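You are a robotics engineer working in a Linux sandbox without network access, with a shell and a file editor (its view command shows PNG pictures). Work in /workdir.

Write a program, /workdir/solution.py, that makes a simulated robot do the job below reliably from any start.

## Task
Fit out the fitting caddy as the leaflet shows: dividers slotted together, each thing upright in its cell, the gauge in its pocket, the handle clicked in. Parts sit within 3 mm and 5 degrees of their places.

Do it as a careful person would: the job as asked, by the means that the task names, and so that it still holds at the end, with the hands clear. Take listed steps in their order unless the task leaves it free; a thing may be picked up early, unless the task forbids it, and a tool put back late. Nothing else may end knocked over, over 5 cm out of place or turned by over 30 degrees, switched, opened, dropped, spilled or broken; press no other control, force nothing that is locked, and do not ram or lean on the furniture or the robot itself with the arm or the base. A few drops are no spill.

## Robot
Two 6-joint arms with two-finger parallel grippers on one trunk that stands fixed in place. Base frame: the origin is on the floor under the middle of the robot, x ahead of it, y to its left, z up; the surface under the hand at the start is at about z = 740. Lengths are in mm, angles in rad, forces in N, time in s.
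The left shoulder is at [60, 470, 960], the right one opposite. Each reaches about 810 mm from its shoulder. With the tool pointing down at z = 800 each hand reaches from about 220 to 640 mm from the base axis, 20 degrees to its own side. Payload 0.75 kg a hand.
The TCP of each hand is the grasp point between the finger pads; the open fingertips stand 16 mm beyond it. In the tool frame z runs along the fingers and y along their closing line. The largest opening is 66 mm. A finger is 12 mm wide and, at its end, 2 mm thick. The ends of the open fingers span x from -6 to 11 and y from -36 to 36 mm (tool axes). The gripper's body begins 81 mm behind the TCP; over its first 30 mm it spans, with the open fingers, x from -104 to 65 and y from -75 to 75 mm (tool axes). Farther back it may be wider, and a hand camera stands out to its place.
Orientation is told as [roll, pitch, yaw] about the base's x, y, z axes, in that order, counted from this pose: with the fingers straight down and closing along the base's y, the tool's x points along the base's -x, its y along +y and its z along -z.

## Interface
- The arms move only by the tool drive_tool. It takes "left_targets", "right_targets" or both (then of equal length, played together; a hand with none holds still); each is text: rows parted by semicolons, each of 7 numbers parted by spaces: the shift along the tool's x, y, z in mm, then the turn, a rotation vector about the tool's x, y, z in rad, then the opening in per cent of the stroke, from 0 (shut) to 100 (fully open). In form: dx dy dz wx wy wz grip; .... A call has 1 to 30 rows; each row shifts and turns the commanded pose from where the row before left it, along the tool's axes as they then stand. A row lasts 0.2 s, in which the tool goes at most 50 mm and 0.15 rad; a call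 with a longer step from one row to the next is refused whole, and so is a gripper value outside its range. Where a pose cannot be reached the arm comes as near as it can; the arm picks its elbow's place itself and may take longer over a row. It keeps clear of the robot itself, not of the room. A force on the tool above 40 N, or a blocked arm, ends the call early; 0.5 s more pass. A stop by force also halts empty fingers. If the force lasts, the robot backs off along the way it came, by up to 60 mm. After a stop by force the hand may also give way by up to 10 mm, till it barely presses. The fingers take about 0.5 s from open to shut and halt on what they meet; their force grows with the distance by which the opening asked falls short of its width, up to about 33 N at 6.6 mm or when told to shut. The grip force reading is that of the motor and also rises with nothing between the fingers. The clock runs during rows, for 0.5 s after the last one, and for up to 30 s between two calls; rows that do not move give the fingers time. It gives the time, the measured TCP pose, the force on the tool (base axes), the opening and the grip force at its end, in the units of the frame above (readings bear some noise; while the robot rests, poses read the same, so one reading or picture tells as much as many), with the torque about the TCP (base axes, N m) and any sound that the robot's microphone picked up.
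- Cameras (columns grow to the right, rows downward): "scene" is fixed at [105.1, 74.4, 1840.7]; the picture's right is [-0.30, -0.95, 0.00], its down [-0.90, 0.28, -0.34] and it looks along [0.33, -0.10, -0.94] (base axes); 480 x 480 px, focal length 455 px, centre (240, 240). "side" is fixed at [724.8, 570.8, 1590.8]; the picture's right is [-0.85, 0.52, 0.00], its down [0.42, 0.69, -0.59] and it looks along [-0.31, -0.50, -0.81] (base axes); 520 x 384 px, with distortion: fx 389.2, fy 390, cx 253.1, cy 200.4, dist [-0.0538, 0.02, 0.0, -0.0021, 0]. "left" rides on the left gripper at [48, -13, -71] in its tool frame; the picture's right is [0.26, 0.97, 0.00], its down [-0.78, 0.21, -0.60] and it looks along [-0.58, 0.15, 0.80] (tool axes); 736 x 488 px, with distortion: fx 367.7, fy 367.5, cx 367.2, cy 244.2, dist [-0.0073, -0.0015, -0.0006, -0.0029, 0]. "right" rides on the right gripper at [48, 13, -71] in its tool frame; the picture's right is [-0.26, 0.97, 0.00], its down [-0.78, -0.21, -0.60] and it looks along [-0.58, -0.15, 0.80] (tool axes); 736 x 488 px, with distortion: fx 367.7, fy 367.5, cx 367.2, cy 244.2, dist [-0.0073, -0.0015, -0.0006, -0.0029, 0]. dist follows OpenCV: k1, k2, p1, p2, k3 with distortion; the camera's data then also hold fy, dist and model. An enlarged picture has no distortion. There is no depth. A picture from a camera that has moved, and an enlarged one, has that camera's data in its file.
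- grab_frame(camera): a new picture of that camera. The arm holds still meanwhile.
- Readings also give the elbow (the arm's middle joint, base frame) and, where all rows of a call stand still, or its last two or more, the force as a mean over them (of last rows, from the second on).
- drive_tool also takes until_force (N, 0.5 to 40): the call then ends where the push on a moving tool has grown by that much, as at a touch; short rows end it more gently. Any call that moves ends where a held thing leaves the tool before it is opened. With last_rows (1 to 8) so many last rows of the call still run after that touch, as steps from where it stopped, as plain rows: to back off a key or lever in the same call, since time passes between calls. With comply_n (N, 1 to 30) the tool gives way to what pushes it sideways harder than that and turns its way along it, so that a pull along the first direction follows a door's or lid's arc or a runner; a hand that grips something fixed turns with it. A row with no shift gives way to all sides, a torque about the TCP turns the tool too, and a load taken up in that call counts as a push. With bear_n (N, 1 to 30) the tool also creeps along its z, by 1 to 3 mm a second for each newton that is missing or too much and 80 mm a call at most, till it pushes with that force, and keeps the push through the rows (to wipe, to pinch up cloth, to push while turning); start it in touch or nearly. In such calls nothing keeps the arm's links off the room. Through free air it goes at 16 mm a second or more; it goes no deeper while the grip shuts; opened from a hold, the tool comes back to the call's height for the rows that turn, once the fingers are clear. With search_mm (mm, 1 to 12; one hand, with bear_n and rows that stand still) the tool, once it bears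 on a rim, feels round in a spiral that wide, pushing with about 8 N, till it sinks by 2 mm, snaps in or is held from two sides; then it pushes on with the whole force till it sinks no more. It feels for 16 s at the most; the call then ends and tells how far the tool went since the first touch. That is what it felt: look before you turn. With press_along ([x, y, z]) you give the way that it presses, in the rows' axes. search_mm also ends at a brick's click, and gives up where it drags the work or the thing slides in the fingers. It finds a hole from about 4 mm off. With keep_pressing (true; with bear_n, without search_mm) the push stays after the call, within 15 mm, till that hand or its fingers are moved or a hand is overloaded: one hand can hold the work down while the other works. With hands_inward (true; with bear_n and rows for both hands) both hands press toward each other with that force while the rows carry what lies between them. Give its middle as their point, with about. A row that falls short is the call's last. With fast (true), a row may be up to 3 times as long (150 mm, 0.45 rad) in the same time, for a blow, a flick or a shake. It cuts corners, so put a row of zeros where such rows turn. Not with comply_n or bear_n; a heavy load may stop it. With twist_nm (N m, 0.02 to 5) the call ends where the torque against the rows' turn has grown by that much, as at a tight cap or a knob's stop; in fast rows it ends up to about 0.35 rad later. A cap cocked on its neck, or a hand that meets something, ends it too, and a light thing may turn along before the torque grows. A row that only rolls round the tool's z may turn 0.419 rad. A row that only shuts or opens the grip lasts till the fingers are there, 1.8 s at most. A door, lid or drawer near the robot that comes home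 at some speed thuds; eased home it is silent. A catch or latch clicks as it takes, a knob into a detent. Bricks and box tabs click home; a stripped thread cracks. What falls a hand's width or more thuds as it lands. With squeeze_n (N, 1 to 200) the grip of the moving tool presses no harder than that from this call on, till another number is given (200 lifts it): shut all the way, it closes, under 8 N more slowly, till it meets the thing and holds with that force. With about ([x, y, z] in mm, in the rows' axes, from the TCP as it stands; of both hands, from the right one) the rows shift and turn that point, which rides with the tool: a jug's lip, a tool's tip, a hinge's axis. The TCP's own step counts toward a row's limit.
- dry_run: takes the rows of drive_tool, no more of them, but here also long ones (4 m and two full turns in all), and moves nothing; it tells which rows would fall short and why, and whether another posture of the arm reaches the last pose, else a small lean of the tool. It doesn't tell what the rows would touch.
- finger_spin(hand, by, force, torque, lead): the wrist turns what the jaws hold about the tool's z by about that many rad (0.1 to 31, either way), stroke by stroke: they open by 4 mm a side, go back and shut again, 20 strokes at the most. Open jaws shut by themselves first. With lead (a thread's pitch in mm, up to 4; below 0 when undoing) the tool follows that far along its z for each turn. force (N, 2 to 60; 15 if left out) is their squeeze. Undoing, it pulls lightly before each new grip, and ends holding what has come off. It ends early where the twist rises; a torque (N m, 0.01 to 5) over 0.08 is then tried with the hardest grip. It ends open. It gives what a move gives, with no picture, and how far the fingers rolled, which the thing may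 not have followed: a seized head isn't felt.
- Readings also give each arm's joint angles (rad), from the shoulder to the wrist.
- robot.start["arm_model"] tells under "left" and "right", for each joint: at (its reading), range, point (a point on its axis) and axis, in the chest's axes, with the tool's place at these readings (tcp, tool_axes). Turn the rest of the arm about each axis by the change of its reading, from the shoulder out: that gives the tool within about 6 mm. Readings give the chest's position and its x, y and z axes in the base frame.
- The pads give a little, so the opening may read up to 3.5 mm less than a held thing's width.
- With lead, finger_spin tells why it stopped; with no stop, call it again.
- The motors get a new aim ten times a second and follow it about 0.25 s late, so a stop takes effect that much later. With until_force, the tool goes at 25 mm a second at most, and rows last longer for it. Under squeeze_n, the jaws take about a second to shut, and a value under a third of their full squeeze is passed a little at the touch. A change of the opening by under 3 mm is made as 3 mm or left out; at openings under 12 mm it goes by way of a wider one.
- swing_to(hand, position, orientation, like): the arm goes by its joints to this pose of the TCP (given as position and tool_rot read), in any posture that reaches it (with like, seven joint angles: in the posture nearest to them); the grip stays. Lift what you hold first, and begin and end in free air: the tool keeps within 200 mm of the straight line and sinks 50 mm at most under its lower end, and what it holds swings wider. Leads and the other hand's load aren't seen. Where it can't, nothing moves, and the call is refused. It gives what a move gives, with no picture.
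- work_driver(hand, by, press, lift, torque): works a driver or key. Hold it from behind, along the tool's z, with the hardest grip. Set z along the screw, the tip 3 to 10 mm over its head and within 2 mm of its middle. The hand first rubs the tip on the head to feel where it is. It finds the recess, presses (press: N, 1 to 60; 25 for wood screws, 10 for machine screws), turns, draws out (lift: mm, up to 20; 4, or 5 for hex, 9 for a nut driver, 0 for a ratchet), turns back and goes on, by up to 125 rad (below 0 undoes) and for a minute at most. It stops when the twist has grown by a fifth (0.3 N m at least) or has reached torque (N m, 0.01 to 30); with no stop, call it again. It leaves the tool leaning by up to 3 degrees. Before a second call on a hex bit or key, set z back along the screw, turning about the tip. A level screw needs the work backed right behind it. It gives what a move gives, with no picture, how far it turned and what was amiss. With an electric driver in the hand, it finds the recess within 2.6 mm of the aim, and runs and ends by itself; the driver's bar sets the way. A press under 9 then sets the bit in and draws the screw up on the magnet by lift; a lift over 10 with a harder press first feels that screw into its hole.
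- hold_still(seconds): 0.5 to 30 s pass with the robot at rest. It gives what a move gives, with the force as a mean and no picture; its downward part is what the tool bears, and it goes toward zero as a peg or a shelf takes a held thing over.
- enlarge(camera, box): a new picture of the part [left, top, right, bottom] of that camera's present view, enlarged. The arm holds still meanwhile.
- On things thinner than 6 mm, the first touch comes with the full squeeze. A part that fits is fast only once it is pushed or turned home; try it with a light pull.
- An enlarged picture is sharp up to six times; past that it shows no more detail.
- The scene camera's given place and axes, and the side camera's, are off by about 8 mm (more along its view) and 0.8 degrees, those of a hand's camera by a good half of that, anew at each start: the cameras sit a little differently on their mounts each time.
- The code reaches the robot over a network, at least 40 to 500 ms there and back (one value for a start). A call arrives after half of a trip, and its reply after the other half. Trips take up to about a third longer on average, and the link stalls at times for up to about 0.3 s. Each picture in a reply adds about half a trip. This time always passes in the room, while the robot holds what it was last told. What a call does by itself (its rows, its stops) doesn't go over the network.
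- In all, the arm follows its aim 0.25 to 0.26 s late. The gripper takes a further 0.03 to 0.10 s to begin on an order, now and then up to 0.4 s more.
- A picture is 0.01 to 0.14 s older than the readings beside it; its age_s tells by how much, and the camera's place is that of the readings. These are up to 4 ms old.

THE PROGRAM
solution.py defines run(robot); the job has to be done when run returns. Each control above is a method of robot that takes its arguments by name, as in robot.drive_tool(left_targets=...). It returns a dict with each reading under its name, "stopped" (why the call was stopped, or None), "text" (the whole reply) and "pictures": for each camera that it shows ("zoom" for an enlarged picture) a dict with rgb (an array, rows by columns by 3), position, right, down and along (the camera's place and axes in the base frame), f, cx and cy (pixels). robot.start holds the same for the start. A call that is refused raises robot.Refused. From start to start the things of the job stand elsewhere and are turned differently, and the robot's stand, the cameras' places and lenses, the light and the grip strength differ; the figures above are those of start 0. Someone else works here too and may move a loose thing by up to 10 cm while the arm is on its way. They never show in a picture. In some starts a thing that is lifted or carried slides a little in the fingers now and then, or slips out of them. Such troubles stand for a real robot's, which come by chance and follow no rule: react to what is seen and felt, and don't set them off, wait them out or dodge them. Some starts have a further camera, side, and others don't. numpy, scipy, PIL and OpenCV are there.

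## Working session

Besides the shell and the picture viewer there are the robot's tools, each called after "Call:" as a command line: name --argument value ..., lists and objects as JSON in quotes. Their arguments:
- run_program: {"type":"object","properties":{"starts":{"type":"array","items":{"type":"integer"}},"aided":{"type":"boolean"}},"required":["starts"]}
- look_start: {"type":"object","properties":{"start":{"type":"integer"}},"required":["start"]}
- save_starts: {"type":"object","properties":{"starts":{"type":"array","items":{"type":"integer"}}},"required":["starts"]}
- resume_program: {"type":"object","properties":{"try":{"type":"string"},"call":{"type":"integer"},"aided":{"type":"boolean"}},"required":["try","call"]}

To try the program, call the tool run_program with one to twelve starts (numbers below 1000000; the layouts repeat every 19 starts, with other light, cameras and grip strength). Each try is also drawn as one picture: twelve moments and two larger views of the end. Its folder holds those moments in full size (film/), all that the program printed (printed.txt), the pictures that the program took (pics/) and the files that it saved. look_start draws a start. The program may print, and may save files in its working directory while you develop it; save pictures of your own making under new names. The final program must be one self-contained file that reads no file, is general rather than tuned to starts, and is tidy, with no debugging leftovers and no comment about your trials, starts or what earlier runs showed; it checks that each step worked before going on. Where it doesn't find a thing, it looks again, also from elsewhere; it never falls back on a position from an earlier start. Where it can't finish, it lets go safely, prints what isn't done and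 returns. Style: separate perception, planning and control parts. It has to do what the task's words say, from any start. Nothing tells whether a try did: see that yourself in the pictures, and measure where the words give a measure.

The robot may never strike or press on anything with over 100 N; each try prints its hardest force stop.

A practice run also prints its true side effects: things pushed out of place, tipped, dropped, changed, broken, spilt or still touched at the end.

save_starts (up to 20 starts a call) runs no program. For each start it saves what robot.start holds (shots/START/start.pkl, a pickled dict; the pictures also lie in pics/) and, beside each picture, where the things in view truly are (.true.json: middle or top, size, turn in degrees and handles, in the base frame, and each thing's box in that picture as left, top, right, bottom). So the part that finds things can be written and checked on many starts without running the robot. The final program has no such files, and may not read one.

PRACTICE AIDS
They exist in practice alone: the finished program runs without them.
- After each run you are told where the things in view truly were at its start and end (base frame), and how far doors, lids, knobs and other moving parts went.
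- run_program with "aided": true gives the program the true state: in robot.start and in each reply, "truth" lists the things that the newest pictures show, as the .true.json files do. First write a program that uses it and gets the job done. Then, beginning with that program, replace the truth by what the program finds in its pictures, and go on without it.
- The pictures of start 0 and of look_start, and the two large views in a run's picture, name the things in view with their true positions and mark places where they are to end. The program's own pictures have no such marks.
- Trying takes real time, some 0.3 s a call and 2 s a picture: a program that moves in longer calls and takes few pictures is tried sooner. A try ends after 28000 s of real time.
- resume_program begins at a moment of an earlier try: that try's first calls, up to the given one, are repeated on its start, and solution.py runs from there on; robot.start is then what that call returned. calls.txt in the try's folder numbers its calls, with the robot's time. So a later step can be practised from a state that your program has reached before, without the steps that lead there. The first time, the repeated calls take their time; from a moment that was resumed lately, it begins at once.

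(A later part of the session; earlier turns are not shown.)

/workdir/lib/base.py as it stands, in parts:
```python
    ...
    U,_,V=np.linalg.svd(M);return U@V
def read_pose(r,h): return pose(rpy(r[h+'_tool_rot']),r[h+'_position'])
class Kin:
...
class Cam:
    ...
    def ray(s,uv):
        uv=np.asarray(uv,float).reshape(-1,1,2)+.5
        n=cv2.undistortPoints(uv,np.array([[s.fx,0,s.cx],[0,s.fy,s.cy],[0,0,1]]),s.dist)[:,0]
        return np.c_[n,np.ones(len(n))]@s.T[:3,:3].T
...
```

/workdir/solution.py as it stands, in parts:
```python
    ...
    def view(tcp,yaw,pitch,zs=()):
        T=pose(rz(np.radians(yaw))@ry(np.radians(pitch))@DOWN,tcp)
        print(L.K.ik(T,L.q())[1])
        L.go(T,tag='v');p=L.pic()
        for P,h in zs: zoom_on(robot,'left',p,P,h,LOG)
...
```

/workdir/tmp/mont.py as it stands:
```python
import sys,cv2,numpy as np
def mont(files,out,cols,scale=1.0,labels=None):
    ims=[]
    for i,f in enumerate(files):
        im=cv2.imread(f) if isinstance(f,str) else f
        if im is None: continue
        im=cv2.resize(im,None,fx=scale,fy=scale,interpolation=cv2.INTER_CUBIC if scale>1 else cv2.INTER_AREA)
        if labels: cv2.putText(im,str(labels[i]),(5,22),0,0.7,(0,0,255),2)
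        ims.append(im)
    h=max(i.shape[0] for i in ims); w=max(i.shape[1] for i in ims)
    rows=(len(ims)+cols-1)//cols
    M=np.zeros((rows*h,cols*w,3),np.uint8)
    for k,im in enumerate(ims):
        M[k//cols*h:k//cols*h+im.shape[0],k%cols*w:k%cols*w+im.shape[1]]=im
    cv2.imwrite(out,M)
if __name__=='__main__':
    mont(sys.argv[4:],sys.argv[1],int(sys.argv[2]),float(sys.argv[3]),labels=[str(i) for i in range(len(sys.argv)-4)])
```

View /workdir/tmp/a.png

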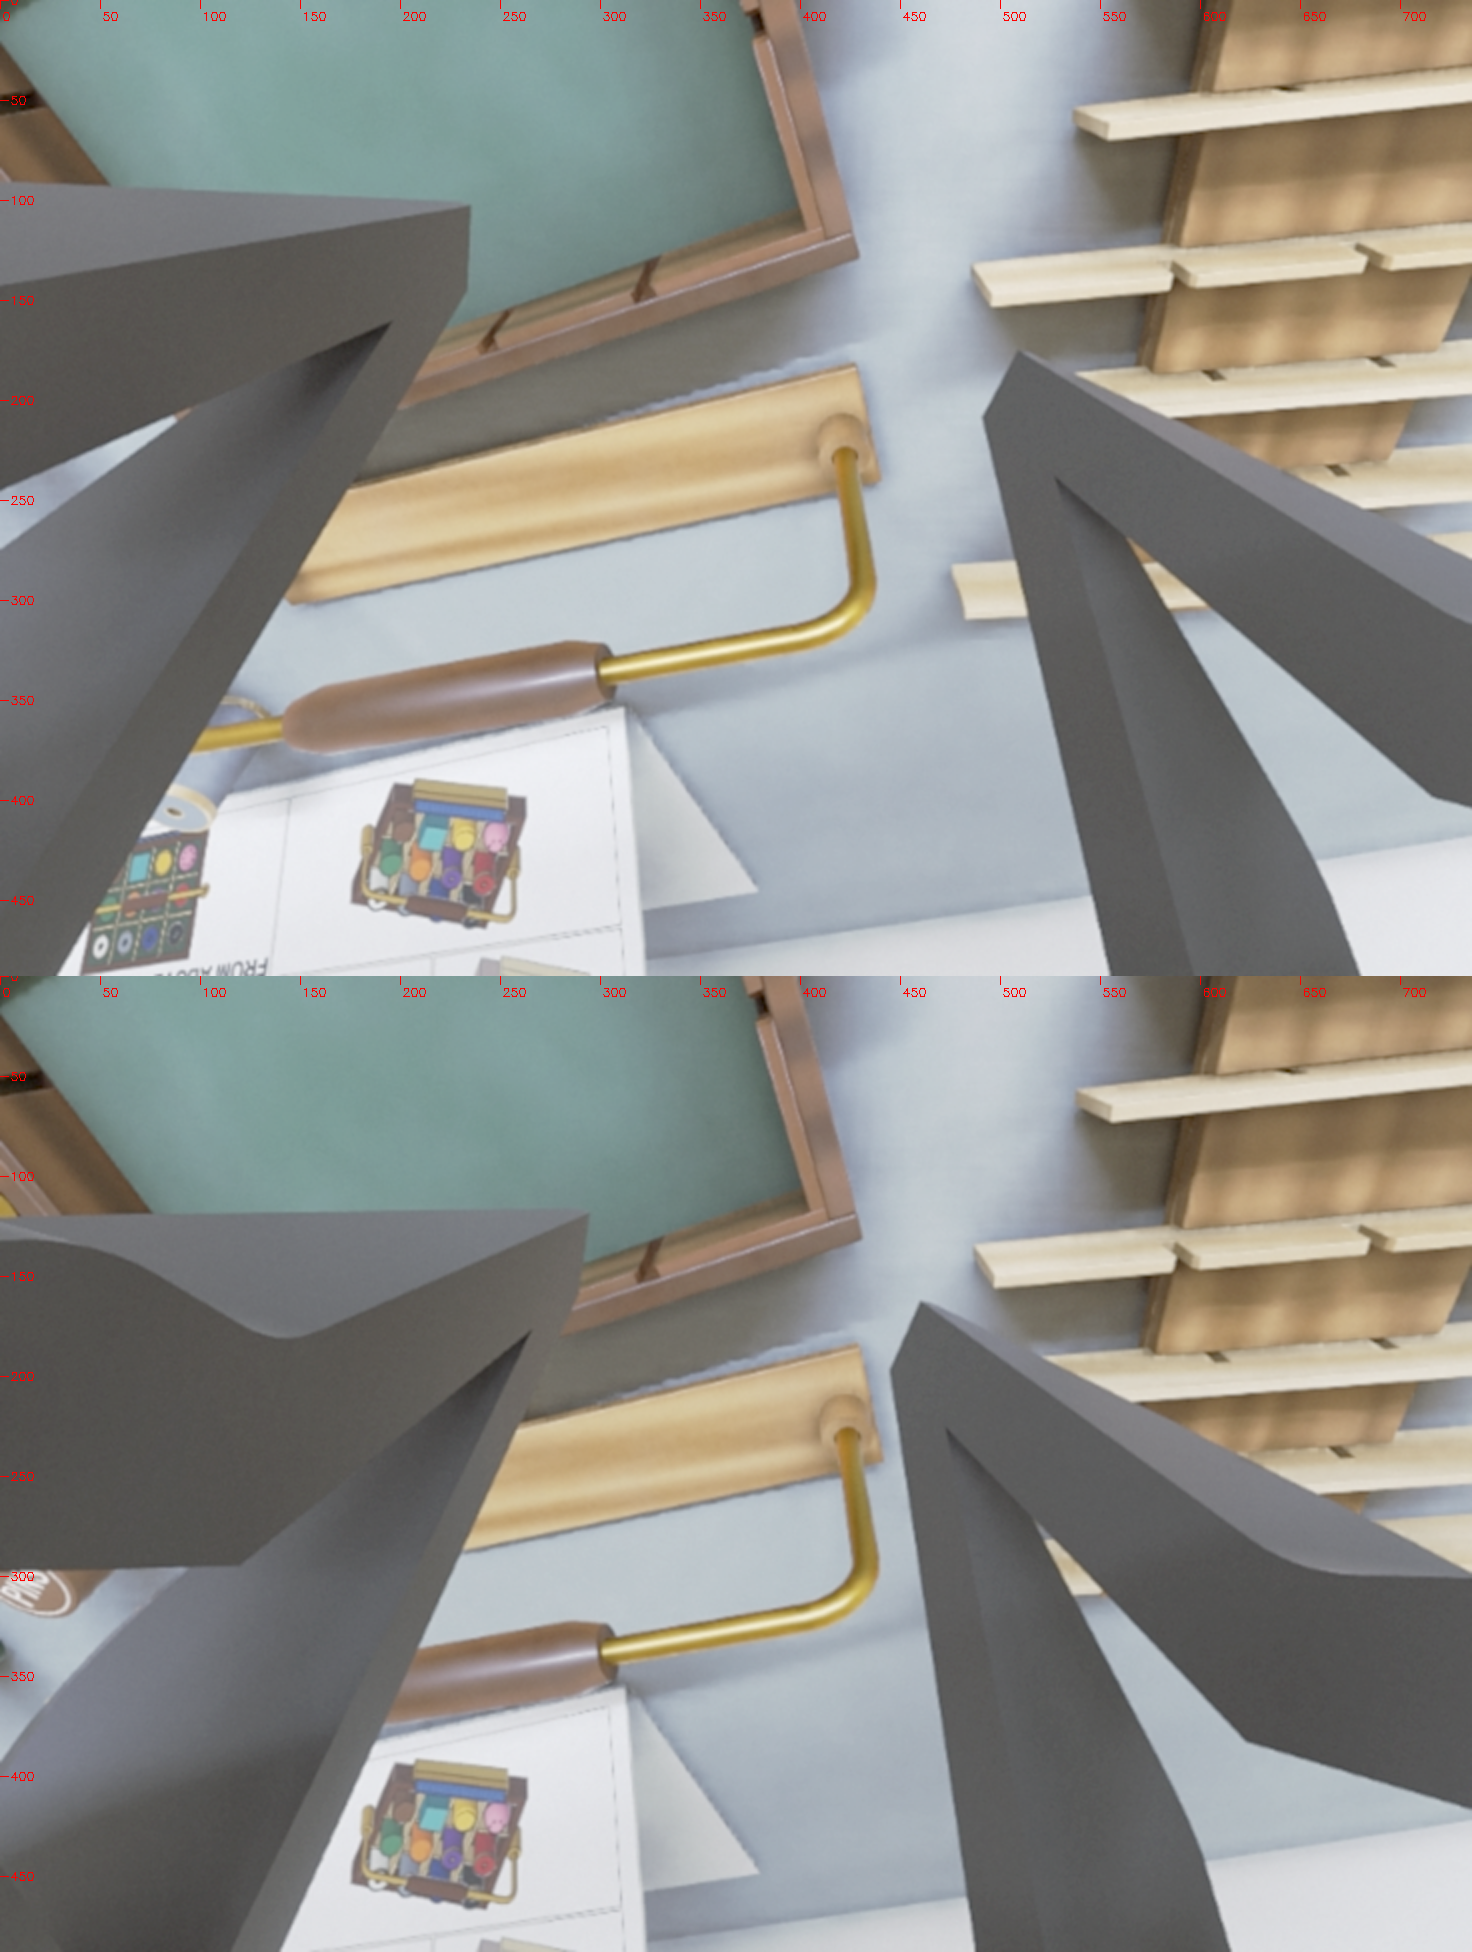

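```bash
cd /workdir; cat > lib/geom.py <<'E'
import itertools

import cv2
import numpy as np
from scipy.spatial import ConvexHull
from scipy.spatial.transform import Rotation

# ======================================================================================
# Geometry. Lengths are in mm, angles in rad, poses are 4 x 4 matrices.
# ======================================================================================

DEG = np.pi / 180
X, Y, Z = np.eye(3)
DOWN = np.diag([-1.0, 1.0, -1.0])       # the tool's axes at roll = pitch = yaw = 0
TABLE = 740.0
norm = np.linalg.norm


def unit(v):
    v = np.asarray(v, float)
    return v / np.maximum(norm(v, axis=-1, keepdims=True), 1e-12)


def turn(rotvec):
    return cv2.Rodrigues(np.array(rotvec, float).reshape(3, 1))[0]


def rotvec(R):
    return Rotation.from_matrix(R).as_rotvec()


def pose(R=np.eye(3), p=(0, 0, 0)):
    T = np.eye(4)
    T[:3, :3], T[:3, 3] = R, p
    return T


def shift(x, y, z):
    return pose(p=(x, y, z))


def upright(x, y, z, yaw=0.0):
    return pose(turn(Z * yaw), (x, y, z))


def inv(T):
    return pose(T[:3, :3].T, -T[:3, :3].T @ T[:3, 3])


def apply(T, points):
    return np.asarray(points, float) @ T[:3, :3].T + T[:3, 3]


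def nudged(T, twist):
    """T shifted by twist[:3] and turned about its own origin by twist[3:], in base axes."""
    return pose(turn(twist[3:]) @ T[:3, :3], T[:3, 3] + twist[:3])


def twist_between(A, B):
    """The twist for which nudged(A, twist) is B."""
    return np.r_[B[:3, 3] - A[:3, 3], rotvec(B[:3, :3] @ A[:3, :3].T)]


def nearest_rotation(M):
    U, _, V = np.linalg.svd(M)
    return U @ V


def yaw_of(T):
    return np.arctan2(T[1, 0], T[0, 0])


def tilt_of(T):
    return np.arccos(np.clip(T[2, 2], -1, 1))


def wrap(angle, period=2 * np.pi):
    return (angle + period / 2) % period - period / 2


def cross_matrix(v):
    return np.cross(np.eye(3), v)


def spread(mm, deg, axes=np.eye(3), lever=(0, 0, 0)):
    """Twists (columns) that span one standard deviation of a pose: shifts along `axes` and
    turns about them, through a point that lies `lever` from the pose's origin."""
    S = np.zeros((6, 6))
    S[:3, :3] = axes * mm
    S[3:, 3:] = axes * np.multiply(deg, DEG)
    S[:3, 3:] = cross_matrix(lever) @ S[3:, 3:]
    return S
E
cat > lib/solids.py <<'E'
from geom import *

# ======================================================================================
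# Solids: what parts are made of, for casting rays and for drawing their edges.
# ======================================================================================


class Block:
    """The convex hull of some points."""

    def __init__(self, points, material, drawn=True):
        self.points, self.material = np.array(points, float), material
        self.planes = np.unique(ConvexHull(self.points).equations.round(7), axis=0)
        on = (abs(self.points @ self.planes[:, :3].T + self.planes[:, 3]) < 1e-4).astype(int)
        self.edges = self.points[np.argwhere(np.triu(on @ on.T >= 2, 1) & drawn)]
        self.centre = (self.points.min(0) + self.points.max(0)) / 2
        self.radius = norm(self.points - self.centre, axis=1).max()

    def hit(self, eye, rays):
        slope = rays @ self.planes[:, :3].T
        slope[abs(slope) < 1e-12] = 1e-12
        t = -(self.planes[:, :3] @ eye + self.planes[:, 3]) / slope
        entry = np.where(slope < 0, t, -np.inf)
        near, far = entry.max(1), np.where(slope > 0, t, np.inf).min(1)
        depth = np.where((near < far) & (far > 0), np.maximum(near, 0), np.inf)
        return depth, self.planes[entry.argmax(1), :3]

    def segments(self, eye):
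        return self.edges

    def distance(self, points):
        return (points @ self.planes[:, :3].T + self.planes[:, 3]).max(1)


class Round:
    """A cylinder or the frustum of a cone, from point a to point b."""

    def __init__(self, a, b, radius_a, radius_b, material, rims=(0, 1), drawn=True):
        self.a, self.b = np.array(a, float), np.array(b, float)
        self.radii, self.material = (radius_a, radius_b), material
        self.length, self.axis = norm(self.b - self.a), unit(self.b - self.a)
        self.taper = (radius_b - radius_a) / self.length
        self.centre, self.radius = (self.a + self.b) / 2, np.hypot(self.length / 2, max(self.radii))
        self.rims, self.drawn = rims if drawn else (), drawn

    def hit(self, eye, rays):
        eye = eye - self.a
        h0, dh = eye @ self.axis, rays @ self.axis
        dh[abs(dh) < 1e-12] = 1e-12
        p0, dp = eye - h0 * self.axis, rays - dh[:, None] * self.axis
        r0, dr = self.radii[0] + self.taper * h0, self.taper * dh
        a, b, c = (dp * dp).sum(1) - dr * dr + 1e-12, dp @ p0 - r0 * dr, p0 @ p0 - r0 * r0
        square = b * b - a * c
        t = (-b - np.sqrt(np.maximum(square, 0))) / a
        depth = np.where((square > 0) & (t > 0) & (abs(h0 + t * dh - self.length / 2) < self.length / 2), t, np.inf)
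        normal = unit(unit(p0 + t[:, None] * dp) - self.taper * self.axis)
        if not 0 <= h0 <= self.length:
            end = int(h0 > 0)
            t = (end * self.length - h0) / dh
            on_cap = (t > 0) & (norm(p0 + t[:, None] * dp, axis=1) < self.radii[end])
            depth[on_cap], normal[on_cap] = t[on_cap], self.axis * (2 * end - 1)
        return depth, normal

    def segments(self, eye):
        """Short tangents of the rims, and the two lines of the outline as seen from the eye."""
        height = (eye - self.a) @ self.axis
        aside = eye - self.a - height * self.axis
        u = unit(aside)
        v = np.cross(self.axis, u)
        found = [np.zeros((0, 2, 3))]
        for end in self.rims:
            r = self.radii[end]
            count = int(np.clip(2.5 * r, 12, 44))
            angle = (np.arange(count)[:, None] + 0.5) * 2 * np.pi / count
            middle = (self.a, self.b)[end] + r * (np.cos(angle) * u + np.sin(angle) * v)
            half = r * np.pi / count * (np.cos(angle) * v - np.sin(angle) * u)
            found.append(np.stack([middle - half, middle + half], 1))
        cosine = (self.radii[0] + self.taper * height) / max(norm(aside), 1e-9)
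        if self.drawn and abs(cosine) < 1:
            for sine in (np.sqrt(1 - cosine ** 2), -np.sqrt(1 - cosine ** 2)):
                out = cosine * u + sine * v
                found.append([[self.a + self.radii[0] * out, self.b + self.radii[1] * out]])
        return np.concatenate(found)

    def distance(self, points):
        height = (points - self.a) @ self.axis
        radial = norm(points - self.a - height[:, None] * self.axis, axis=1)
        radial -= self.radii[0] + self.taper * np.clip(height, 0, self.length)
        axial = abs(height - self.length / 2) - self.length / 2
        return np.where((radial > 0) & (axial > 0), np.hypot(radial, axial), np.maximum(radial, axial))


def box(xs, ys, zs, material, drawn=True):
    return Block(list(itertools.product(xs, ys, zs)), material, drawn)


def prism(outline, axis, span, material):
    """A convex outline drawn out along the axis with the given index."""
    return Block([np.insert(np.array(p, float), axis, s) for p in outline for s in span], material)


def lathe(profile, material, x=0.0, y=0.0):
    """An upright solid of revolution from a list of (radius, height)."""
    return [Round((x, y, h0), (x, y, h1), r0, r1, material, rims=(0, 1) if i == 0 else (1,))
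            for i, ((r0, h0), (r1, h1)) in enumerate(zip(profile, profile[1:]))]


def disc(radius, height, material, x=0.0, y=0.0):
    """A round mark on a level face."""
    return Round((x, y, height - 0.05), (x, y, height), radius, radius, material, rims=(1,))


class Body:
    """A list of solids at a pose."""

    def __init__(self, name, solids, T=np.eye(4)):
        self.name, self.T = name, T
        self.set_solids(solids)

    def set_solids(self, solids):
        self.solids = solids
        self.centres = np.array([s.centre for s in solids])
        self.radii = np.array([s.radius for s in solids])
        self.centre = (self.centres.min(0) + self.centres.max(0)) / 2
        self.radius = (norm(self.centres - self.centre, axis=1) + self.radii).max()

    @property
    def p(self):
        return self.T[:3, 3]

    def distance(self, points):
        """Signed distances of points (base frame) from the body; a lower bound beyond corners."""
        local = apply(inv(self.T), points)
        return np.min([s.distance(local) for s in self.solids], axis=0)


def cast(bodies, eye, rays):
    """For unit rays from the eye: depth, normal, material and body index of the first hit."""
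    count = len(rays)
    depth, normal = np.full(count, np.inf), np.tile(Z, (count, 1))
    material, owner = np.full(count, 'table', object), np.full(count, -1)
    for index, body in enumerate(bodies):
        R, origin = body.T[:3, :3], apply(inv(body.T), eye)
        local, to_centre = rays @ R, body.centre - origin
        near = np.flatnonzero(to_centre @ to_centre - np.maximum(local @ to_centre, 0) ** 2 < body.radius ** 2)
        if not len(near):
            continue
        offsets = body.centres - origin
        passing = (offsets ** 2).sum(1) - (local[near] @ offsets.T) ** 2 < body.radii ** 2
        for k in np.flatnonzero(passing.any(0)):
            rows = near[passing[:, k]]
            t, n = body.solids[k].hit(origin, local[rows])
            closer = t < depth[rows]
            rows = rows[closer]
            depth[rows], normal[rows] = t[closer], n[closer] @ R.T
            material[rows], owner[rows] = body.solids[k].material, index
    return depth, normal, material, owner
E
cat > lib/fit.py <<'E'
from parts import *

# ======================================================================================
# Perception 1: cameras, and fitting the parts' edges to pictures.
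# ======================================================================================


def features(rgb):
    """Log brightness and two log colour ratios: their steps don't depend on exposure or cast."""
    logs = np.log(np.asarray(rgb, np.float32) + 14)
    return logs @ np.array([[0.3, 1, 0], [0.5, -1, 1], [0.2, 0, -1]], np.float32)


LOOKS = {name: features(rgb) for name, rgb in COLOURS.items()}


class View:
    """A picture with its lens and the camera's pose T (axes: right, down, along)."""

    def __init__(self, picture, T=None):
        self.rgb = np.ascontiguousarray(picture['rgb'], np.uint8)
        self.size = np.array(self.rgb.shape[1::-1])
        self.focal = np.array([picture['f'], picture.get('fy', picture['f'])])
        self.middle = np.array([picture['cx'], picture['cy']]) - 0.5
        self.dist = np.array(picture.get('dist', np.zeros(5)), float)
        axes = np.array([picture['right'], picture['down'], picture['along']], float).T
        self.T = pose(nearest_rotation(axes), picture['position']) if T is None else T
        self.image = features(cv2.GaussianBlur(self.rgb.astype(np.float32), (0, 0), 0.7))
        self.hidden = np.zeros(self.rgb.shape[:2], np.uint8)    # where the robot is in the way

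    @property
    def p(self):
        return self.T[:3, 3]

    def project(self, points):
        local = apply(inv(self.T), points)
        x, y = (np.clip(local[..., i] / np.maximum(local[..., 2], 1e-3), -2.5, 2.5) for i in (0, 1))
        k1, k2, p1, p2, k3 = self.dist
        r = x * x + y * y
        gain = 1 + r * (k1 + r * (k2 + r * k3))
        bent = np.stack([x * gain + 2 * p1 * x * y + p2 * (r + 2 * x * x),
                         y * gain + 2 * p2 * x * y + p1 * (r + 2 * y * y)], -1)
        return bent * self.focal + self.middle

    def rays(self, pixels):
        flat = (np.reshape(pixels, (-1, 1, 2)) - self.middle) / self.focal
        if self.dist.any():
            flat = cv2.undistortPoints(flat, np.eye(3), self.dist)
        return unit(np.c_[flat[:, 0], np.ones(len(flat))]) @ self.T[:3, :3].T

    def at_height(self, pixels, height):
        rays = self.rays(pixels)
        return self.p + rays * (height - self.p[2]) / np.minimum(rays[:, 2:], -1e-3)

    def shows(self, pixels, margin=3):
        inside = ((pixels > margin) & (pixels < self.size - 1 - margin)).all(-1)
        x, y = (np.clip(pixels[..., i], 0, self.size[i] - 1).astype(int) for i in (0, 1))
        return inside & (self.hidden[y, x] == 0)

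    def hide(self, bodies, margin):
        """Mask what these bodies cover, and `margin` pixels around it."""
        cell = 6
        cols, rows = (np.arange(cell / 2, n + cell / 2, cell) for n in self.size)
        rays = self.rays(np.stack(np.meshgrid(cols, rows), -1))
        covered = np.isfinite(cast(bodies, self.p, rays)[0]).reshape(len(rows), -1).astype(np.uint8)
        covered = covered.repeat(cell, 0).repeat(cell, 1)[:self.size[1], :self.size[0]]
        self.hidden |= cv2.dilate(covered, np.ones((2 * int(margin) + 1,) * 2, np.uint8))


class Edges:
    """Points on the edges of a body that a view should show, with the colour step expected
    across each; `bodies` are all that may hide it or lie behind it."""

    def __init__(self, view, body, bodies, spacing=7.0):
        self.view, self.body = view, body
        eye = apply(inv(body.T), view.p)
        ends = apply(body.T, np.concatenate([s.segments(eye) for s in body.solids]))
        along = ends[:, 1] - ends[:, 0]
        lengths = norm(np.diff(view.project(ends), axis=1)[:, 0], axis=1)
        counts = np.clip(np.round(lengths / spacing), lengths > 0.7, 120).astype(int)
        line = np.repeat(np.arange(len(ends)), counts)
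        part = (np.arange(len(line)) - (np.cumsum(counts) - counts)[line] + 0.5) / counts[line]
        points = ends[line, 0] + along[line] * part[:, None]
        pixels, distance = view.project(points), norm(points - view.p, axis=1)
        keep = np.flatnonzero(view.shows(pixels) & ((points - view.p) @ view.T[:3, 2] > 15))
        keep = keep[cast(bodies, view.p, unit(points[keep] - view.p))[0] > distance[keep] - 0.3]
        self.count = len(keep)
        if not self.count:
            return
        line, points, pixels = line[keep], points[keep], pixels[keep]
        normal = unit(view.project(points + 0.1 * unit(along[line])) - pixels) @ [[0, 1], [-1, 0]]
        (d0, n0, m0, _), (d1, n1, m1, _) = (cast(bodies, view.p, view.rays(pixels + side * normal))
                                            for side in (-1.3, 1.3))
        gap = abs(np.minimum(d0, 1e4) - np.minimum(d1, 1e4))
        plain = m0 == m1
        use = (~plain | ((n0 * n1).sum(1) < 0.6) | (gap > 12)) & (m0 != 'robot') & (m1 != 'robot')
        self.count = use.sum()
        self.line, self.part = line[use], part[keep][use]
        self.local = apply(inv(body.T), points[use])
        self.pixels, self.normal, self.plain = pixels[use], normal[use], plain[use]
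        self.sides = m0[use], m1[use]
        self.step = np.reshape([LOOKS[b] - LOOKS[a] for a, b in zip(*self.sides)], (-1, 3))
        self.weight = np.where(self.plain, 0.4, 1.0) * np.minimum(1, 1.5 * lengths / counts.clip(1) / spacing)[self.line]

    def offsets(self):
        """How far each point has moved along its normal since it was laid out, in pixels."""
        return ((self.view.project(apply(self.body.T, self.local)) - self.pixels) * self.normal).sum(1)

    def slopes(self, frame):
        """Pixels along the normal per twist of the view or of the body."""
        points = apply(self.body.T, self.local)
        moved = self.view.project(points + 0.05 * np.eye(3)[:, None]) - self.view.project(points)
        g = (moved * self.normal).sum(2).T / (0.05 if frame is self.body else -0.05)
        return np.c_[g, np.cross(points - frame.p, g)]

    def search(self, reach):
        """Find the likeliest few edges in the picture along each normal, within `reach` pixels."""
        places = np.arange(-int(reach) - 3, int(reach) + 4, dtype=float)
        grid = self.pixels[:, None] + places[:, None] * self.normal[:, None]
        tangent = (self.normal @ [[0, 1], [-1, 0]])[:, None]
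        profile = sum(cv2.remap(self.view.image, (grid + k * tangent).astype(np.float32), None, cv2.INTER_LINEAR,
                                borderMode=cv2.BORDER_REPLICATE) for k in (-1.6, 0, 1.6)) / 3
        sharp = norm((profile[:, 2:] - profile[:, :-2]) * [1, 0.6, 0.6], axis=2)
        before, here, after = sharp[:, 1:-3], sharp[:, 2:-2], sharp[:, 3:-1]
        step = (profile[:, 6:] + profile[:, 5:-1] - profile[:, 1:-5] - profile[:, :-6]) / 2
        expected = self.step[:, None]
        slack = np.c_[0.3 + 0.4 * abs(self.step[:, :1]), 0.09 + 0.35 * norm(self.step[:, 1:], axis=1)[:, None] * [1, 1]]
        likeness = np.exp(-0.5 * (((step - 0.85 * expected) / slack[:, None]) ** 2).sum(2))
        alike = (step * expected * [1, 3, 3]).sum(2) >= -0.02
        merit = here ** 2 / (here ** 2 + 0.05 ** 2) * (0.1 + 0.9 * likeness) * np.where(alike, 1, 0.4)
        merit *= (here >= before) & (here > after) & self.view.shows(grid[:, 3:-3])
        fine = places[3:-3] + 0.5 * (after - before) / np.maximum(2 * here - before - after, 1e-6)
        best = np.argsort(-merit, axis=1)[:, :2 + int(reach) // 8]
        self.found, self.merit = np.take_along_axis(fine, best, 1), np.take_along_axis(merit, best, 1)

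    def match(self, offsets, blur):
        """For offsets (..., points): the misfit to the best edge nearby, and how good that is."""
        misfit = self.found - offsets[..., None]
        merit = self.merit * np.exp(-0.5 * (misfit / blur) ** 2)
        best = merit.argmax(-1)[..., None]
        return np.take_along_axis(misfit, best, -1)[..., 0], np.take_along_axis(merit, best, -1)[..., 0] * self.weight

    def score(self, offsets, blur):
        """Summed merit for each row of offsets, by table."""
        cell = blur / 3
        half = int((abs(self.found[self.merit > 0]).max(initial=1) + 3 * blur) / cell)
        table = self.match(np.arange(-half, half + 1)[:, None] * cell + np.zeros(self.count), blur)[1]
        return table[np.clip(offsets / cell + half + 0.5, 0, 2 * half).astype(int), np.arange(self.count)].sum(1)


class Fit:
    """Moves the `free` views and bodies ({frame: spread}) until the edges of the `targets`
    lie on those in the views."""

    STIFFNESS = 0.35        # what one well matched edge point counts against the prior

    def __init__(self, views, targets, bodies, free):
        self.views, self.targets, self.bodies, self.free = views, targets, bodies, free
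        self.prior = {frame: frame.T for frame in free}
        bounds = np.cumsum([0] + [S.shape[1] for S in free.values()])
        self.columns = {frame: slice(a, b) for frame, a, b in zip(free, bounds, bounds[1:])}
        self.state = np.zeros(bounds[-1])
        self.information = np.eye(bounds[-1])
        self.edges = []

    def lay_out(self, spacing):
        edges = (Edges(view, body, self.bodies, spacing) for view in self.views for body in self.targets)
        self.edges = [e for e in edges if e.count > 2]

    def slopes(self, edges):
        J = np.zeros((edges.count, len(self.state)))
        for frame in (edges.view, edges.body):
            if frame in self.free:
                J[:, self.columns[frame]] = edges.slopes(frame) @ self.free[frame]
        return J

    def adopt(self, state):
        self.state = state
        for frame, S in self.free.items():
            frame.T = nudged(self.prior[frame], S @ state[self.columns[frame]])

    def explore(self, width=1.0):
        """Search widely: a population of poses is narrowed down on ever sharper edges."""
        self.lay_out(11.0)
        if not self.edges:
            return self
        slopes = [self.slopes(e) for e in self.edges]
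        for e, J in zip(self.edges, slopes):
            e.search(min(3 * width * np.percentile(norm(J, axis=1), 90) + 4, 110))
        J = np.vstack(slopes)
        gram, eye = J.T @ J / len(J), np.eye(J.shape[1])
        random = np.random.default_rng(0)
        crowd = np.vstack([0 * self.state, 1.15 * width * random.normal(size=(1500, len(eye)))])
        blur = max(width * np.sqrt(np.trace(gram)) / 3.5, 1.5)
        while True:
            crowd = self.climb(self.best(crowd, slopes, blur, 24), slopes, blur)
            if blur <= 1.5:
                break
            jitter = np.linalg.cholesky(np.linalg.inv(eye / width ** 2 * 2 + gram / blur ** 2 * 2))
            crowd = np.vstack([crowd, crowd.repeat(30, 0) + random.normal(size=(720, len(eye))) @ jitter.T])
            blur = max(blur / 2, 1.5)
        self.adopt(self.state + self.best(crowd, slopes, blur, 1)[0])
        return self

    def best(self, crowd, slopes, blur, count):
        score = sum(e.score(crowd @ J.T, blur) for e, J in zip(self.edges, slopes))
        score = self.STIFFNESS * score - 0.5 * ((crowd + self.state) ** 2).sum(1)
        return crowd[np.argsort(-score)[:count]]

    def climb(self, crowd, slopes, blur, rounds=4):
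        J = np.vstack(slopes)
        for _ in range(rounds):
            misfit, merit = np.concatenate([e.match(crowd @ S.T, blur) for e, S in zip(self.edges, slopes)], 2)
            weighted = J.T * (merit * self.STIFFNESS / blur ** 2)[:, None]
            information = weighted @ J + np.eye(J.shape[1])
            pull = weighted @ misfit[..., None] - (crowd + self.state)[..., None]
            crowd = crowd + np.linalg.solve(information, pull)[..., 0]
        self.information = information[0]
        return crowd

    def refine(self, blurs=(2.0, 1.1)):
        for blur in blurs:
            self.lay_out(7.0)
            if not self.edges:
                break
            for e in self.edges:
                e.search(3 * blur + 2)
            self.adopt(self.state + self.climb(0 * self.state[None], [self.slopes(e) for e in self.edges], blur, 6)[0])
        return self

    def support(self, body=None, view=None):
        """Of the edges that should show: the share that was found, and their weight."""
        chosen = [e for e in self.edges if body in (None, e.body) and view in (None, e.view)]
        total = sum(e.weight.sum() for e in chosen)
        return sum(e.match(e.offsets(), 1.3)[1].sum() for e in chosen) / max(total, 1e-6), total

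    def doubt(self, frame):
        """Covariance of the frame's twist."""
        S, columns = self.free[frame], self.columns[frame]
        return S @ np.linalg.inv(self.information)[columns, columns] @ S.T
E
python3 - <<'E'
import sys;sys.path.insert(0,'/workdir/lib')
from base import *
s=pickle.load(open('/workdir/shots/18/start.pkl','rb'));c=Cam(s['pictures']['left'])
Xs=[inv(read_pose(s,'left'))@Cam(s['pictures']['left']).T for s in (pickle.load(open(f'/workdir/shots/{n}/start.pkl','rb')) for n in range(19))]
print(np.mean(Xs,0),np.std(Xs,0))
Xs2=[inv(read_pose(s,'right'))@Cam(s['pictures']['right']).T for s in (pickle.load(open(f'/workdir/shots/{n}/start.pkl','rb')) for n in range(19))]
print(np.mean(Xs2,0))
c.T=np.mean(Xs,0)
def tri(a,b,d):
    r1=c.ray(a)[0];r2=c.ray(b)[0]
    t=np.linalg.lstsq(np.c_[r1,-r2],np.array([0,d,0]),rcond=None)[0];return c.T[:3,3]+r1*t[0]
def ony(a,y):
    r=c.ray(a)[0];return c.T[:3,3]+r*(y-c.T[1,3])/r[1]
print(tri((235.5,103),(294,119),-12.95),tri((510,175.5),(460.5,162.5),12.95),tri((491.5,208),(445.5,197),12.95),tri((528,238),(473,225.5),12.95),tri((196,160),(266,177),-12.95),tri((716,398),(623,382),12.95))
for a in [(510,175.5),(491.5,208),(555,487),(735,312),(528,238),(716,398)]: print(a,ony(a,33))
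for a in [(235.5,103),(233.5,145),(30,487),(0,143)]: print(a,ony(a,-33))
for a in [(460.5,162.5),(445.5,197),(488,487),(640,291),(735,300),(623,382),(735,417)]: print(a,ony(a,20.05))
E
```

```text
[[  0.256  -0.775  -0.577  48.063]
 [  0.967   0.205   0.153 -12.795]
 [ -0.001  -0.597   0.802 -70.975]
 [  0.      0.      0.      1.   ]] [[0.001 0.001 0.001 0.447]
 [0.    0.001 0.001 0.476]
 [0.001 0.001 0.001 0.356]
 [0.    0.    0.    0.   ]]
[[ -0.256  -0.775  -0.577  48.063]
 [  0.967  -0.206  -0.153  12.703]
 [ -0.001  -0.597   0.802 -70.515]
 [  0.      0.      0.      1.   ]]
[ 17.923 -34.62   12.638] [18.654 30.893  9.81 ] [ 8.246 31.685 11.69 ] [12.27  32.85  -6.755] [ 12.405 -36.197  -6.556] [ 20.16   36.97  -47.887]
(510, 175.5) [17.235 33.    13.705]
(491.5, 208) [ 7.069 33.    14.133]
(555, 487) [ -7.567  33.    -47.727]
(735, 312) [ 30.1    33.    -44.236]
(528, 238) [12.153 33.    -6.545]
(716, 398) [ 22.386  33.    -49.729]
(235.5, 103) [ 20.161 -33.      6.431]
(233.5, 145) [ 10.889 -33.      6.537]
(30, 487) [  3.093 -33.    -57.317]
(0, 143) [ 33.62  -33.    -48.454]
(460.5, 162.5) [16.659 20.05  15.354]
(445.5, 197) [ 6.551 20.05  15.12 ]
(488, 487) [ -5.989  20.05  -49.354]
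(640, 291) [ 30.483  20.05  -44.758]
(735, 300) [ 35.823  20.05  -51.127]
(623, 382) [ 23.216  20.05  -50.322]
(735, 417) [ 29.874  20.05  -57.375]
```

```bash
cd /workdir; cat > lib/parts.py <<'E'
from solids import *
COLOURS = dict(table=(140,150,165), robot=(45,45,48), finger=(42,42,44), walnut=(95,65,50), felt=(62,100,85),
   brass=(170,130,40), hole=(50,32,10), maple=(200,178,135), oak=(165,122,75), gauge=(75,130,205))
E
cat > lib/dev.py <<'E'
import sys,pickle,time,glob,json
sys.path.insert(0,'/workdir/tmp')
from fit import *
from mont import mont
np.set_printoptions(precision=2,suppress=True,linewidth=200)
def rpy(r): return turn(Z*r[2])@turn(Y*r[1])@turn(X*r[0])@DOWN
def read_pose(r,h): return pose(rpy(r[h+'_tool_rot']),r[h+'_position'])
def draw(fit,view,scale=1,gamma=0.75):
    im=(255*(view.rgb[...,::-1]/255.)**gamma).astype(np.uint8)
    im[view.hidden>0]//=2
    im=cv2.resize(im,None,fx=scale,fy=scale,interpolation=cv2.INTER_CUBIC)
    for e in fit.edges:
        if e.view is not view: continue
        m=e.match(e.offsets(),1.3)[1]/e.weight
        for u,k in zip(view.project(apply(e.body.T,e.local)),m):
            cv2.circle(im,tuple((((u+.5)*scale-.5)*16).astype(int)),int(16*(1+.2*scale)),(0,255,0) if k>.45 else (0,255,255) if k>.15 else (0,0,255),-1,cv2.LINE_AA,4)
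    return im
def shape_step(fits,build,par,keys,sig=2.0,blur=1.5):
    """One Gauss-Newton step on shape parameters. build(par, body) -> solids or None."""
    n=len(keys);H=np.eye(n)/sig**2;g=np.zeros(n)
    for f in fits:
        f.refine((blur,))
        k=len(f.state);A=np.zeros((k+n,k+n));b=np.zeros(k+n);A[:k,:k]=np.eye(k);b[:k]=-f.state
        for e in f.edges:
            J=np.zeros((e.count,k+n));J[:,:k]=f.slopes(e)
            s0=build(par,e.body)
            if s0 is not None:
                eye=apply(inv(e.body.T),e.view.p)
                def pts(sol):
                    E=np.concatenate([s.segments(eye) for s in sol])
                    return e.view.project(apply(e.body.T,E[e.line,0]+(E[e.line,1]-E[e.line,0])*e.part[:,None])),len(E)
                p0,l0=pts(s0)
                for i,key in enumerate(keys):
                    p1,l1=pts(cached(build,{**par,key:par[key]+1e-3},e.body))
                    if l1==l0: J[:,k+i]=np.clip(((p1-p0)*e.normal).sum(1)/1e-3,-40,40)
            r,w=e.match(e.offsets(),blur);w=w*f.STIFFNESS/blur**2
            A+=(J.T*w)@J;b+=(J.T*w)@r
        S=A[k:,:k]@np.linalg.inv(A[:k,:k]);H+=A[k:,k:]-S@A[:k,k:];g+=b[k:]-S@b[:k]
    d=np.linalg.solve(H,g);sd=np.sqrt(np.diag(np.linalg.inv(H)))
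    for key,v in zip(keys,d): par[key]+=v
    for f in fits:
        for b in f.bodies:
            s=build(par,b)
            if s is not None: b.set_solids(s)
    return ' '.join('%s=%.2f(%.2f)'%(k,par[k],s) for k,s in zip(keys,sd))
_c={}
def cached(build,par,body):
    key=(build,tuple(par.items()),body.name)
    if key not in _c: _c[key]=build(par,body)
    return _c[key]
E
cat > tmp/fing.py <<'E'
import sys;sys.path.insert(0,'lib')
from dev import *
par=dict(x0=7,x1=17.3,zt=14,xa=-6,xb=31,t0=1.,t1=18,ra=-2,rb=28)
def build(p,body):
    gap=float(body.name);out=[]
    for s in(-1,1):
        P=[(p['x0'],0,p['zt']),(p['x1'],0,p['zt']),(p['x0'],p['t0'],p['zt']),(p['x1'],p['t0'],p['zt']),(p['xa'],0,-45),(p['xb'],0,-45),(p['ra'],p['t1'],-45),(p['rb'],p['t1'],-45)]
        b=Block([(x,s*(y+gap/2),z) for x,y,z in P],'finger')
        b.edges=b.points[[[0,1],[0,4],[1,5],[3,7]]]
        out.append(b)
    return out
fits=[]
for n in range(19):
    s=pickle.load(open(f'shots/{n}/start.pkl','rb'))
    for h in('left','right'):
        v=View(s['pictures'][h]);v.T=inv(read_pose(s,h))@v.T
        b=Body('66',build(par,type('b',(),{'name':'66'})))
        f=Fit([v],[b],[b],{v:spread(2.5,.4)});t=time.time();f.explore(1.3).refine();fits.append(f)
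print(time.time()-t)
for it,bl in enumerate((5,4,3,3,2,2,1.5,1.5)):
    print(shape_step(fits,build,par,list(par),blur=bl))
    if it in(2,4):
        for f in fits: f.explore(0.6).refine()
for f in fits: f.refine()
S=np.array([twist_between(f.prior[f.views[0]],f.views[0].T)*[1,1,1,1/DEG,1/DEG,1/DEG] for f in fits]);print(S[::2].mean(0),S[1::2].mean(0),S.std(0))
print(np.array([f.support()[0] for f in fits]))
mont([draw(f,f.views[0]) for f in fits[:6]],'tmp/a.png',2,1)
E
python3 tmp/fing.py
```

```text
0.05263996124267578
x0=2.23(0.45) x1=12.67(0.44) zt=13.97(0.61) xa=-9.16(0.42) xb=27.24(0.41) t0=0.42(0.61) t1=17.31(1.15) ra=-2.00(2.00) rb=25.68(0.55)
x0=0.26(0.43) x1=10.64(0.43) zt=12.01(0.58) xa=-10.41(0.41) xb=24.21(0.41) t0=-0.54(0.54) t1=16.57(1.19) ra=-2.00(2.00) rb=22.52(0.58)
x0=-0.45(1.14) x1=8.22(0.61) zt=11.24(1.86) xa=-12.19(0.46) xb=21.60(0.40) t0=-0.74(0.67) t1=15.06(0.98) ra=-2.00(2.00) rb=20.38(0.55)
x0=-0.51(1.39) x1=8.60(0.61) zt=11.29(1.88) xa=-11.79(0.45) xb=22.32(0.40) t0=-0.93(0.66) t1=14.77(0.87) ra=-2.00(2.00) rb=21.59(0.50)
x0=-0.39(1.33) x1=8.75(0.61) zt=11.12(1.87) xa=-11.74(0.42) xb=22.76(0.39) t0=-1.18(0.61) t1=15.17(0.76) ra=-2.00(2.00) rb=22.17(0.47)
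x0=-0.16(1.57) x1=9.78(0.61) zt=11.15(1.87) xa=-10.70(0.43) xb=24.10(0.40) t0=-0.69(0.63) t1=15.69(0.76) ra=-2.00(2.00) rb=23.49(0.45)
x0=0.83(0.91) x1=10.77(0.63) zt=11.10(1.85) xa=-10.09(0.41) xb=25.25(0.39) t0=-0.49(0.61) t1=17.33(0.94) ra=-2.00(2.00) rb=24.23(0.50)
x0=1.40(0.73) x1=11.69(0.63) zt=11.26(1.84) xa=-9.80(0.40) xb=26.20(0.39) t0=-0.28(0.63) t1=18.35(1.16) ra=-2.00(2.00) rb=24.97(0.52)
[-0.41  0.42 -0.64  0.09 -0.05 -0.05] [-0.59 -0.59 -1.22 -0.11 -0.13  0.05] [2.05 1.57 1.65 0.13 0.17 0.14]
[0.16 0.61 0.12 0.06 0.06 0.13 0.17 0.07 0.08 0.12 0.11 0.15 0.08 0.17 0.24 0.16 0.11 0.17 0.1  0.05 0.08 0.38 0.04 0.17 0.12 0.06 0.18 0.04 0.09 0.09 0.09 0.17 0.25 0.17 0.06 0.38 0.03 0.19]
```

View /workdir/tmp/a.png

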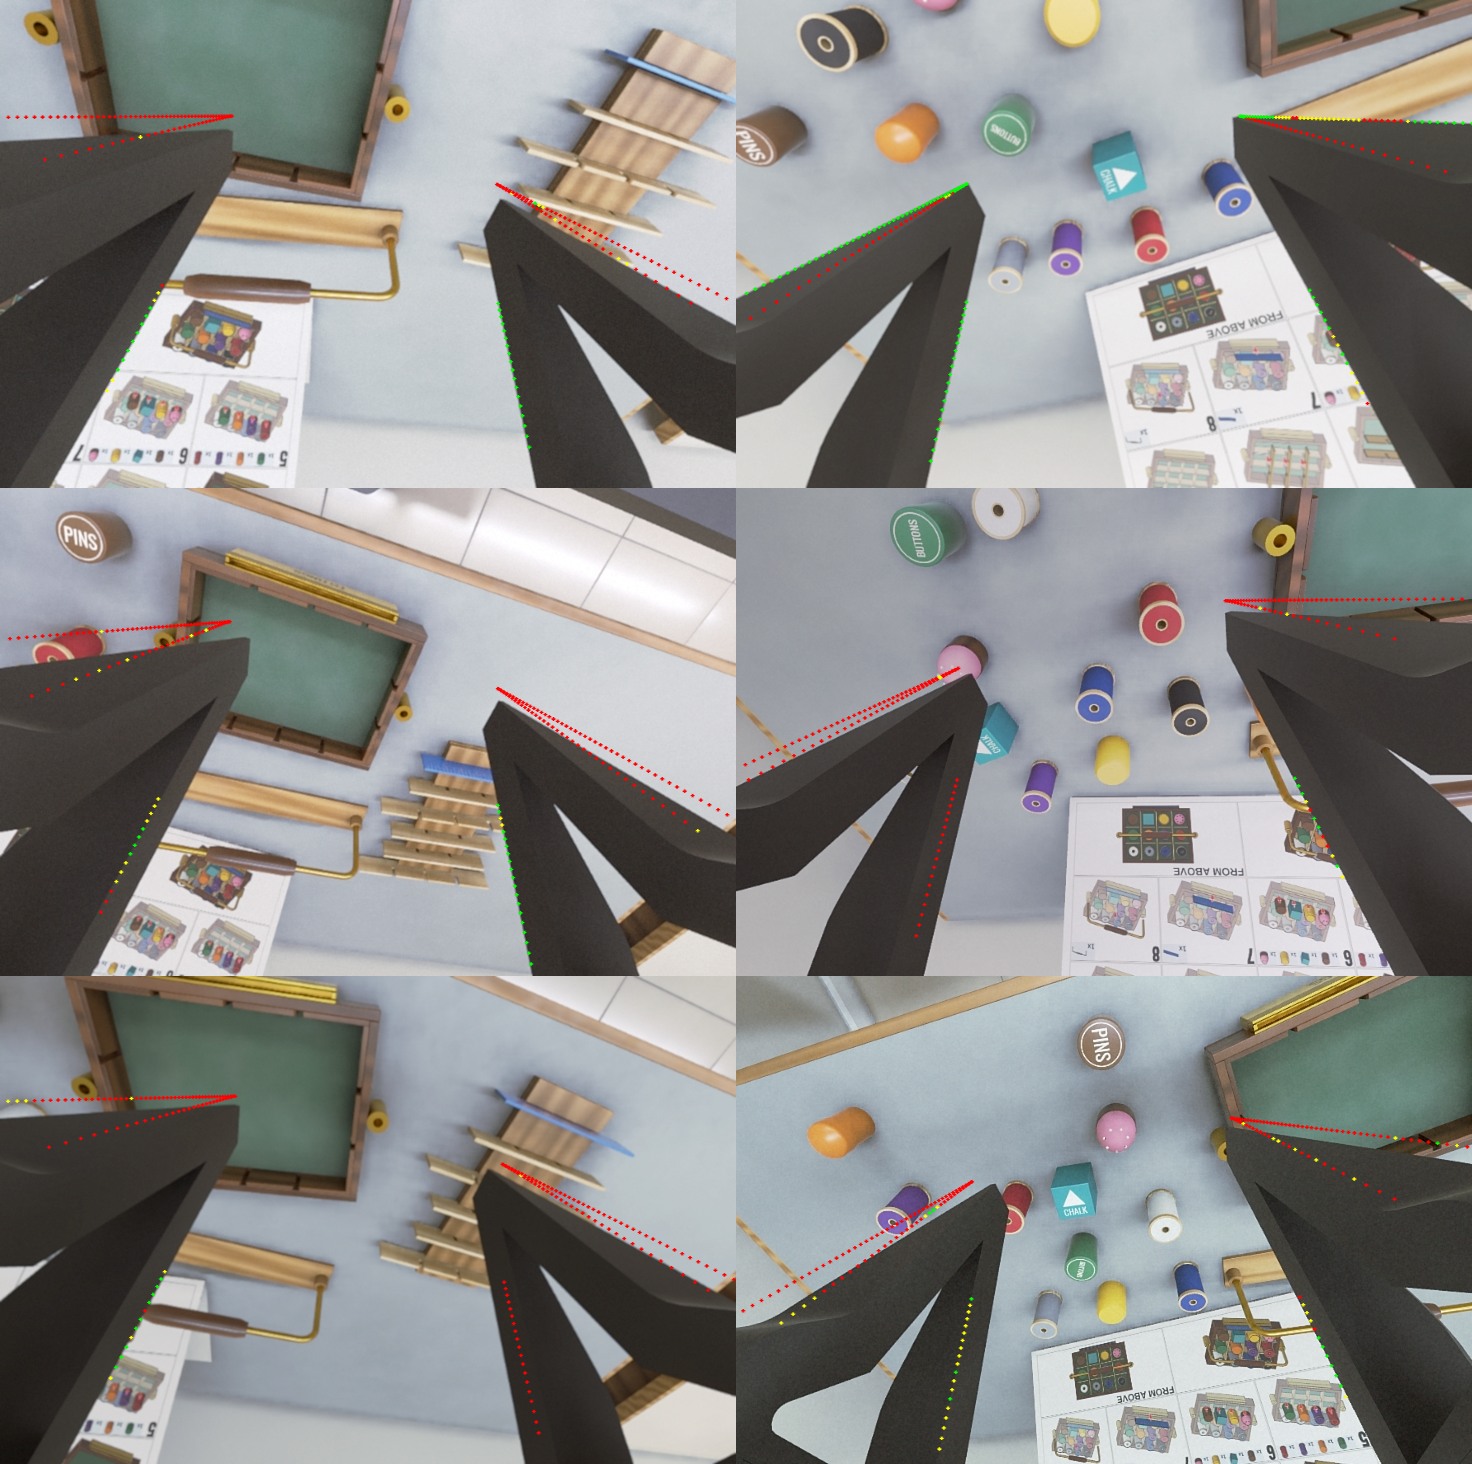

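```bash
cd /workdir; cat > tmp/fing.py <<'E'
import sys;sys.path.insert(0,'lib')
from dev import *
par=dict(x0=7,x1=17.3,zt=14,xa=-6,xb=31,t0=.5,t1=14,ra=-2,rb=30)
def build(p,body):
    gap=float(body.name);out=[]
    for s in(-1,1):
        P=[(p['x0'],0,p['zt']),(p['x1'],0,p['zt']),(p['x0'],p['t0'],p['zt']),(p['x1'],p['t0'],p['zt']),(p['xa'],0,-45),(p['xb'],0,-45),(p['ra'],p['t1'],-45),(p['rb'],p['t1'],-45)]
        b=Block([(x,s*(y+gap/2),z) for x,y,z in P],'finger')
        b.edges=b.points[[[0,1],[0,4],[1,5],[3,7]]]
        out.append(b)
    return out
def mk(p,r,h,sp):
    v=View(p);v.T=inv(read_pose(r,h))@v.T
    b=type('b',(),{'name':str(r[h+'_finger_gap'])});b=Body(b.name,build(par,b))
    return Fit([v],[b],[b],{v:sp})
L=pickle.load(open('runs/005_start18/log.pkl','rb'))
P=[e for e in L if e[0]=='pic']
f0=[mk(e[-1],e[3],'left',spread(4,.3)).explore().refine() for e in (P[6],P[7],P[-5],P[-4],P[-3])]
for bl in (6,5,4,3,2,1.5): 
    o=shape_step(f0,build,par,['x1','xa','xb','t1','rb'],blur=bl)
print(o,[round(f.support()[0],2) for f in f0])
for f in f0: print(twist_between(f.prior[f.views[0]],f.views[0].T)*[1,1,1,1/DEG,1/DEG,1/DEG])
St=[pickle.load(open(f'shots/{n}/start.pkl','rb')) for n in range(19)]
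for rnd in range(3):
    fits=[mk(s['pictures'][h],s,h,spread(4,.4)).explore().refine() for s in St for h in('left','right')]
    ok=[f for f in fits if f.support()[0]>.4]
    S=np.array([twist_between(f.prior[f.views[0]],f.views[0].T)*[1,1,1,1/DEG,1/DEG,1/DEG] for f in fits])
    print(len(ok),S[::2].mean(0),S[1::2].mean(0),S.std(0))
    m=np.median(S,0)
    if rnd==0:
        for k in('x0','x1','xa','xb','ra','rb'): par[k]-=m[0]
        par['zt']-=m[2]
    else:
        for bl in (3,2,1.5,1.5): o=shape_step(ok,build,par,['x0','x1','zt','xa','xb','t1','rb'],blur=bl)
        print(o)
for f in fits: f.refine()
print(np.array([f.support()[0] for f in fits]));print(np.sqrt(np.diag(fits[0].doubt(fits[0].views[0]))))
mont([draw(f,f.views[0]) for f in fits[:4]+f0[3:]],'tmp/a.png',3,.8)
E
python3 tmp/fing.py
```

```text
x1=16.81(0.27) xa=-4.16(0.36) xb=30.04(0.31) t1=10.50(0.81) rb=31.49(0.37) [np.float64(0.48), np.float64(0.36), np.float64(0.2), np.float64(0.28), np.float64(0.3)]
[-3.51  4.07 -0.26  0.96  0.24  0.01]
[-3.09  2.64 -1.6   0.48  0.28 -0.26]
[ 0.08  1.11 -1.73  0.39 -0.43 -0.08]
[-0.25  0.13 -2.53 -0.1  -0.12  0.05]
[-1.6  -0.14 -4.3  -0.38  0.2   0.12]
11 [5.65 3.3  0.34 0.56 0.48 0.04] [ 6.69 -1.73 -2.77 -0.65  0.71 -0.15] [3.08 3.39 3.27 0.69 0.37 0.24]
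7 [ 0.34  2.49 -1.13  0.57  0.36 -0.13] [ 1.04 -1.46 -2.03 -0.62  0.37 -0.1 ] [3.21 2.92 2.54 0.66 0.29 0.18]
x0=1.05(0.79) x1=11.14(0.79) zt=14.03(1.18) xa=-9.59(0.82) xb=25.19(0.81) t1=14.82(0.96) rb=26.20(0.84)
25 [ 1.54  2.55 -0.99  0.85  0.22  0.1 ] [ 2.23 -1.79 -2.31 -0.96  0.27 -0.3 ] [3.07 3.13 3.52 0.97 0.4  0.3 ]
x0=-0.72(0.61) x1=9.26(0.61) zt=15.57(0.75) xa=-11.82(0.62) xb=23.90(0.62) t1=16.56(0.66) rb=24.72(0.65)
[0.47 0.7  0.39 0.54 0.36 0.37 0.33 0.52 0.56 0.53 0.41 0.36 0.48 0.72 0.43 0.53 0.35 0.55 0.33 0.44 0.25 0.48 0.58 0.68 0.35 0.53 0.35 0.48 0.3  0.51 0.39 0.5  0.52 0.62 0.29 0.62 0.53 0.5 ]
[0.13 0.28 0.27 0.   0.   0.  ]
```

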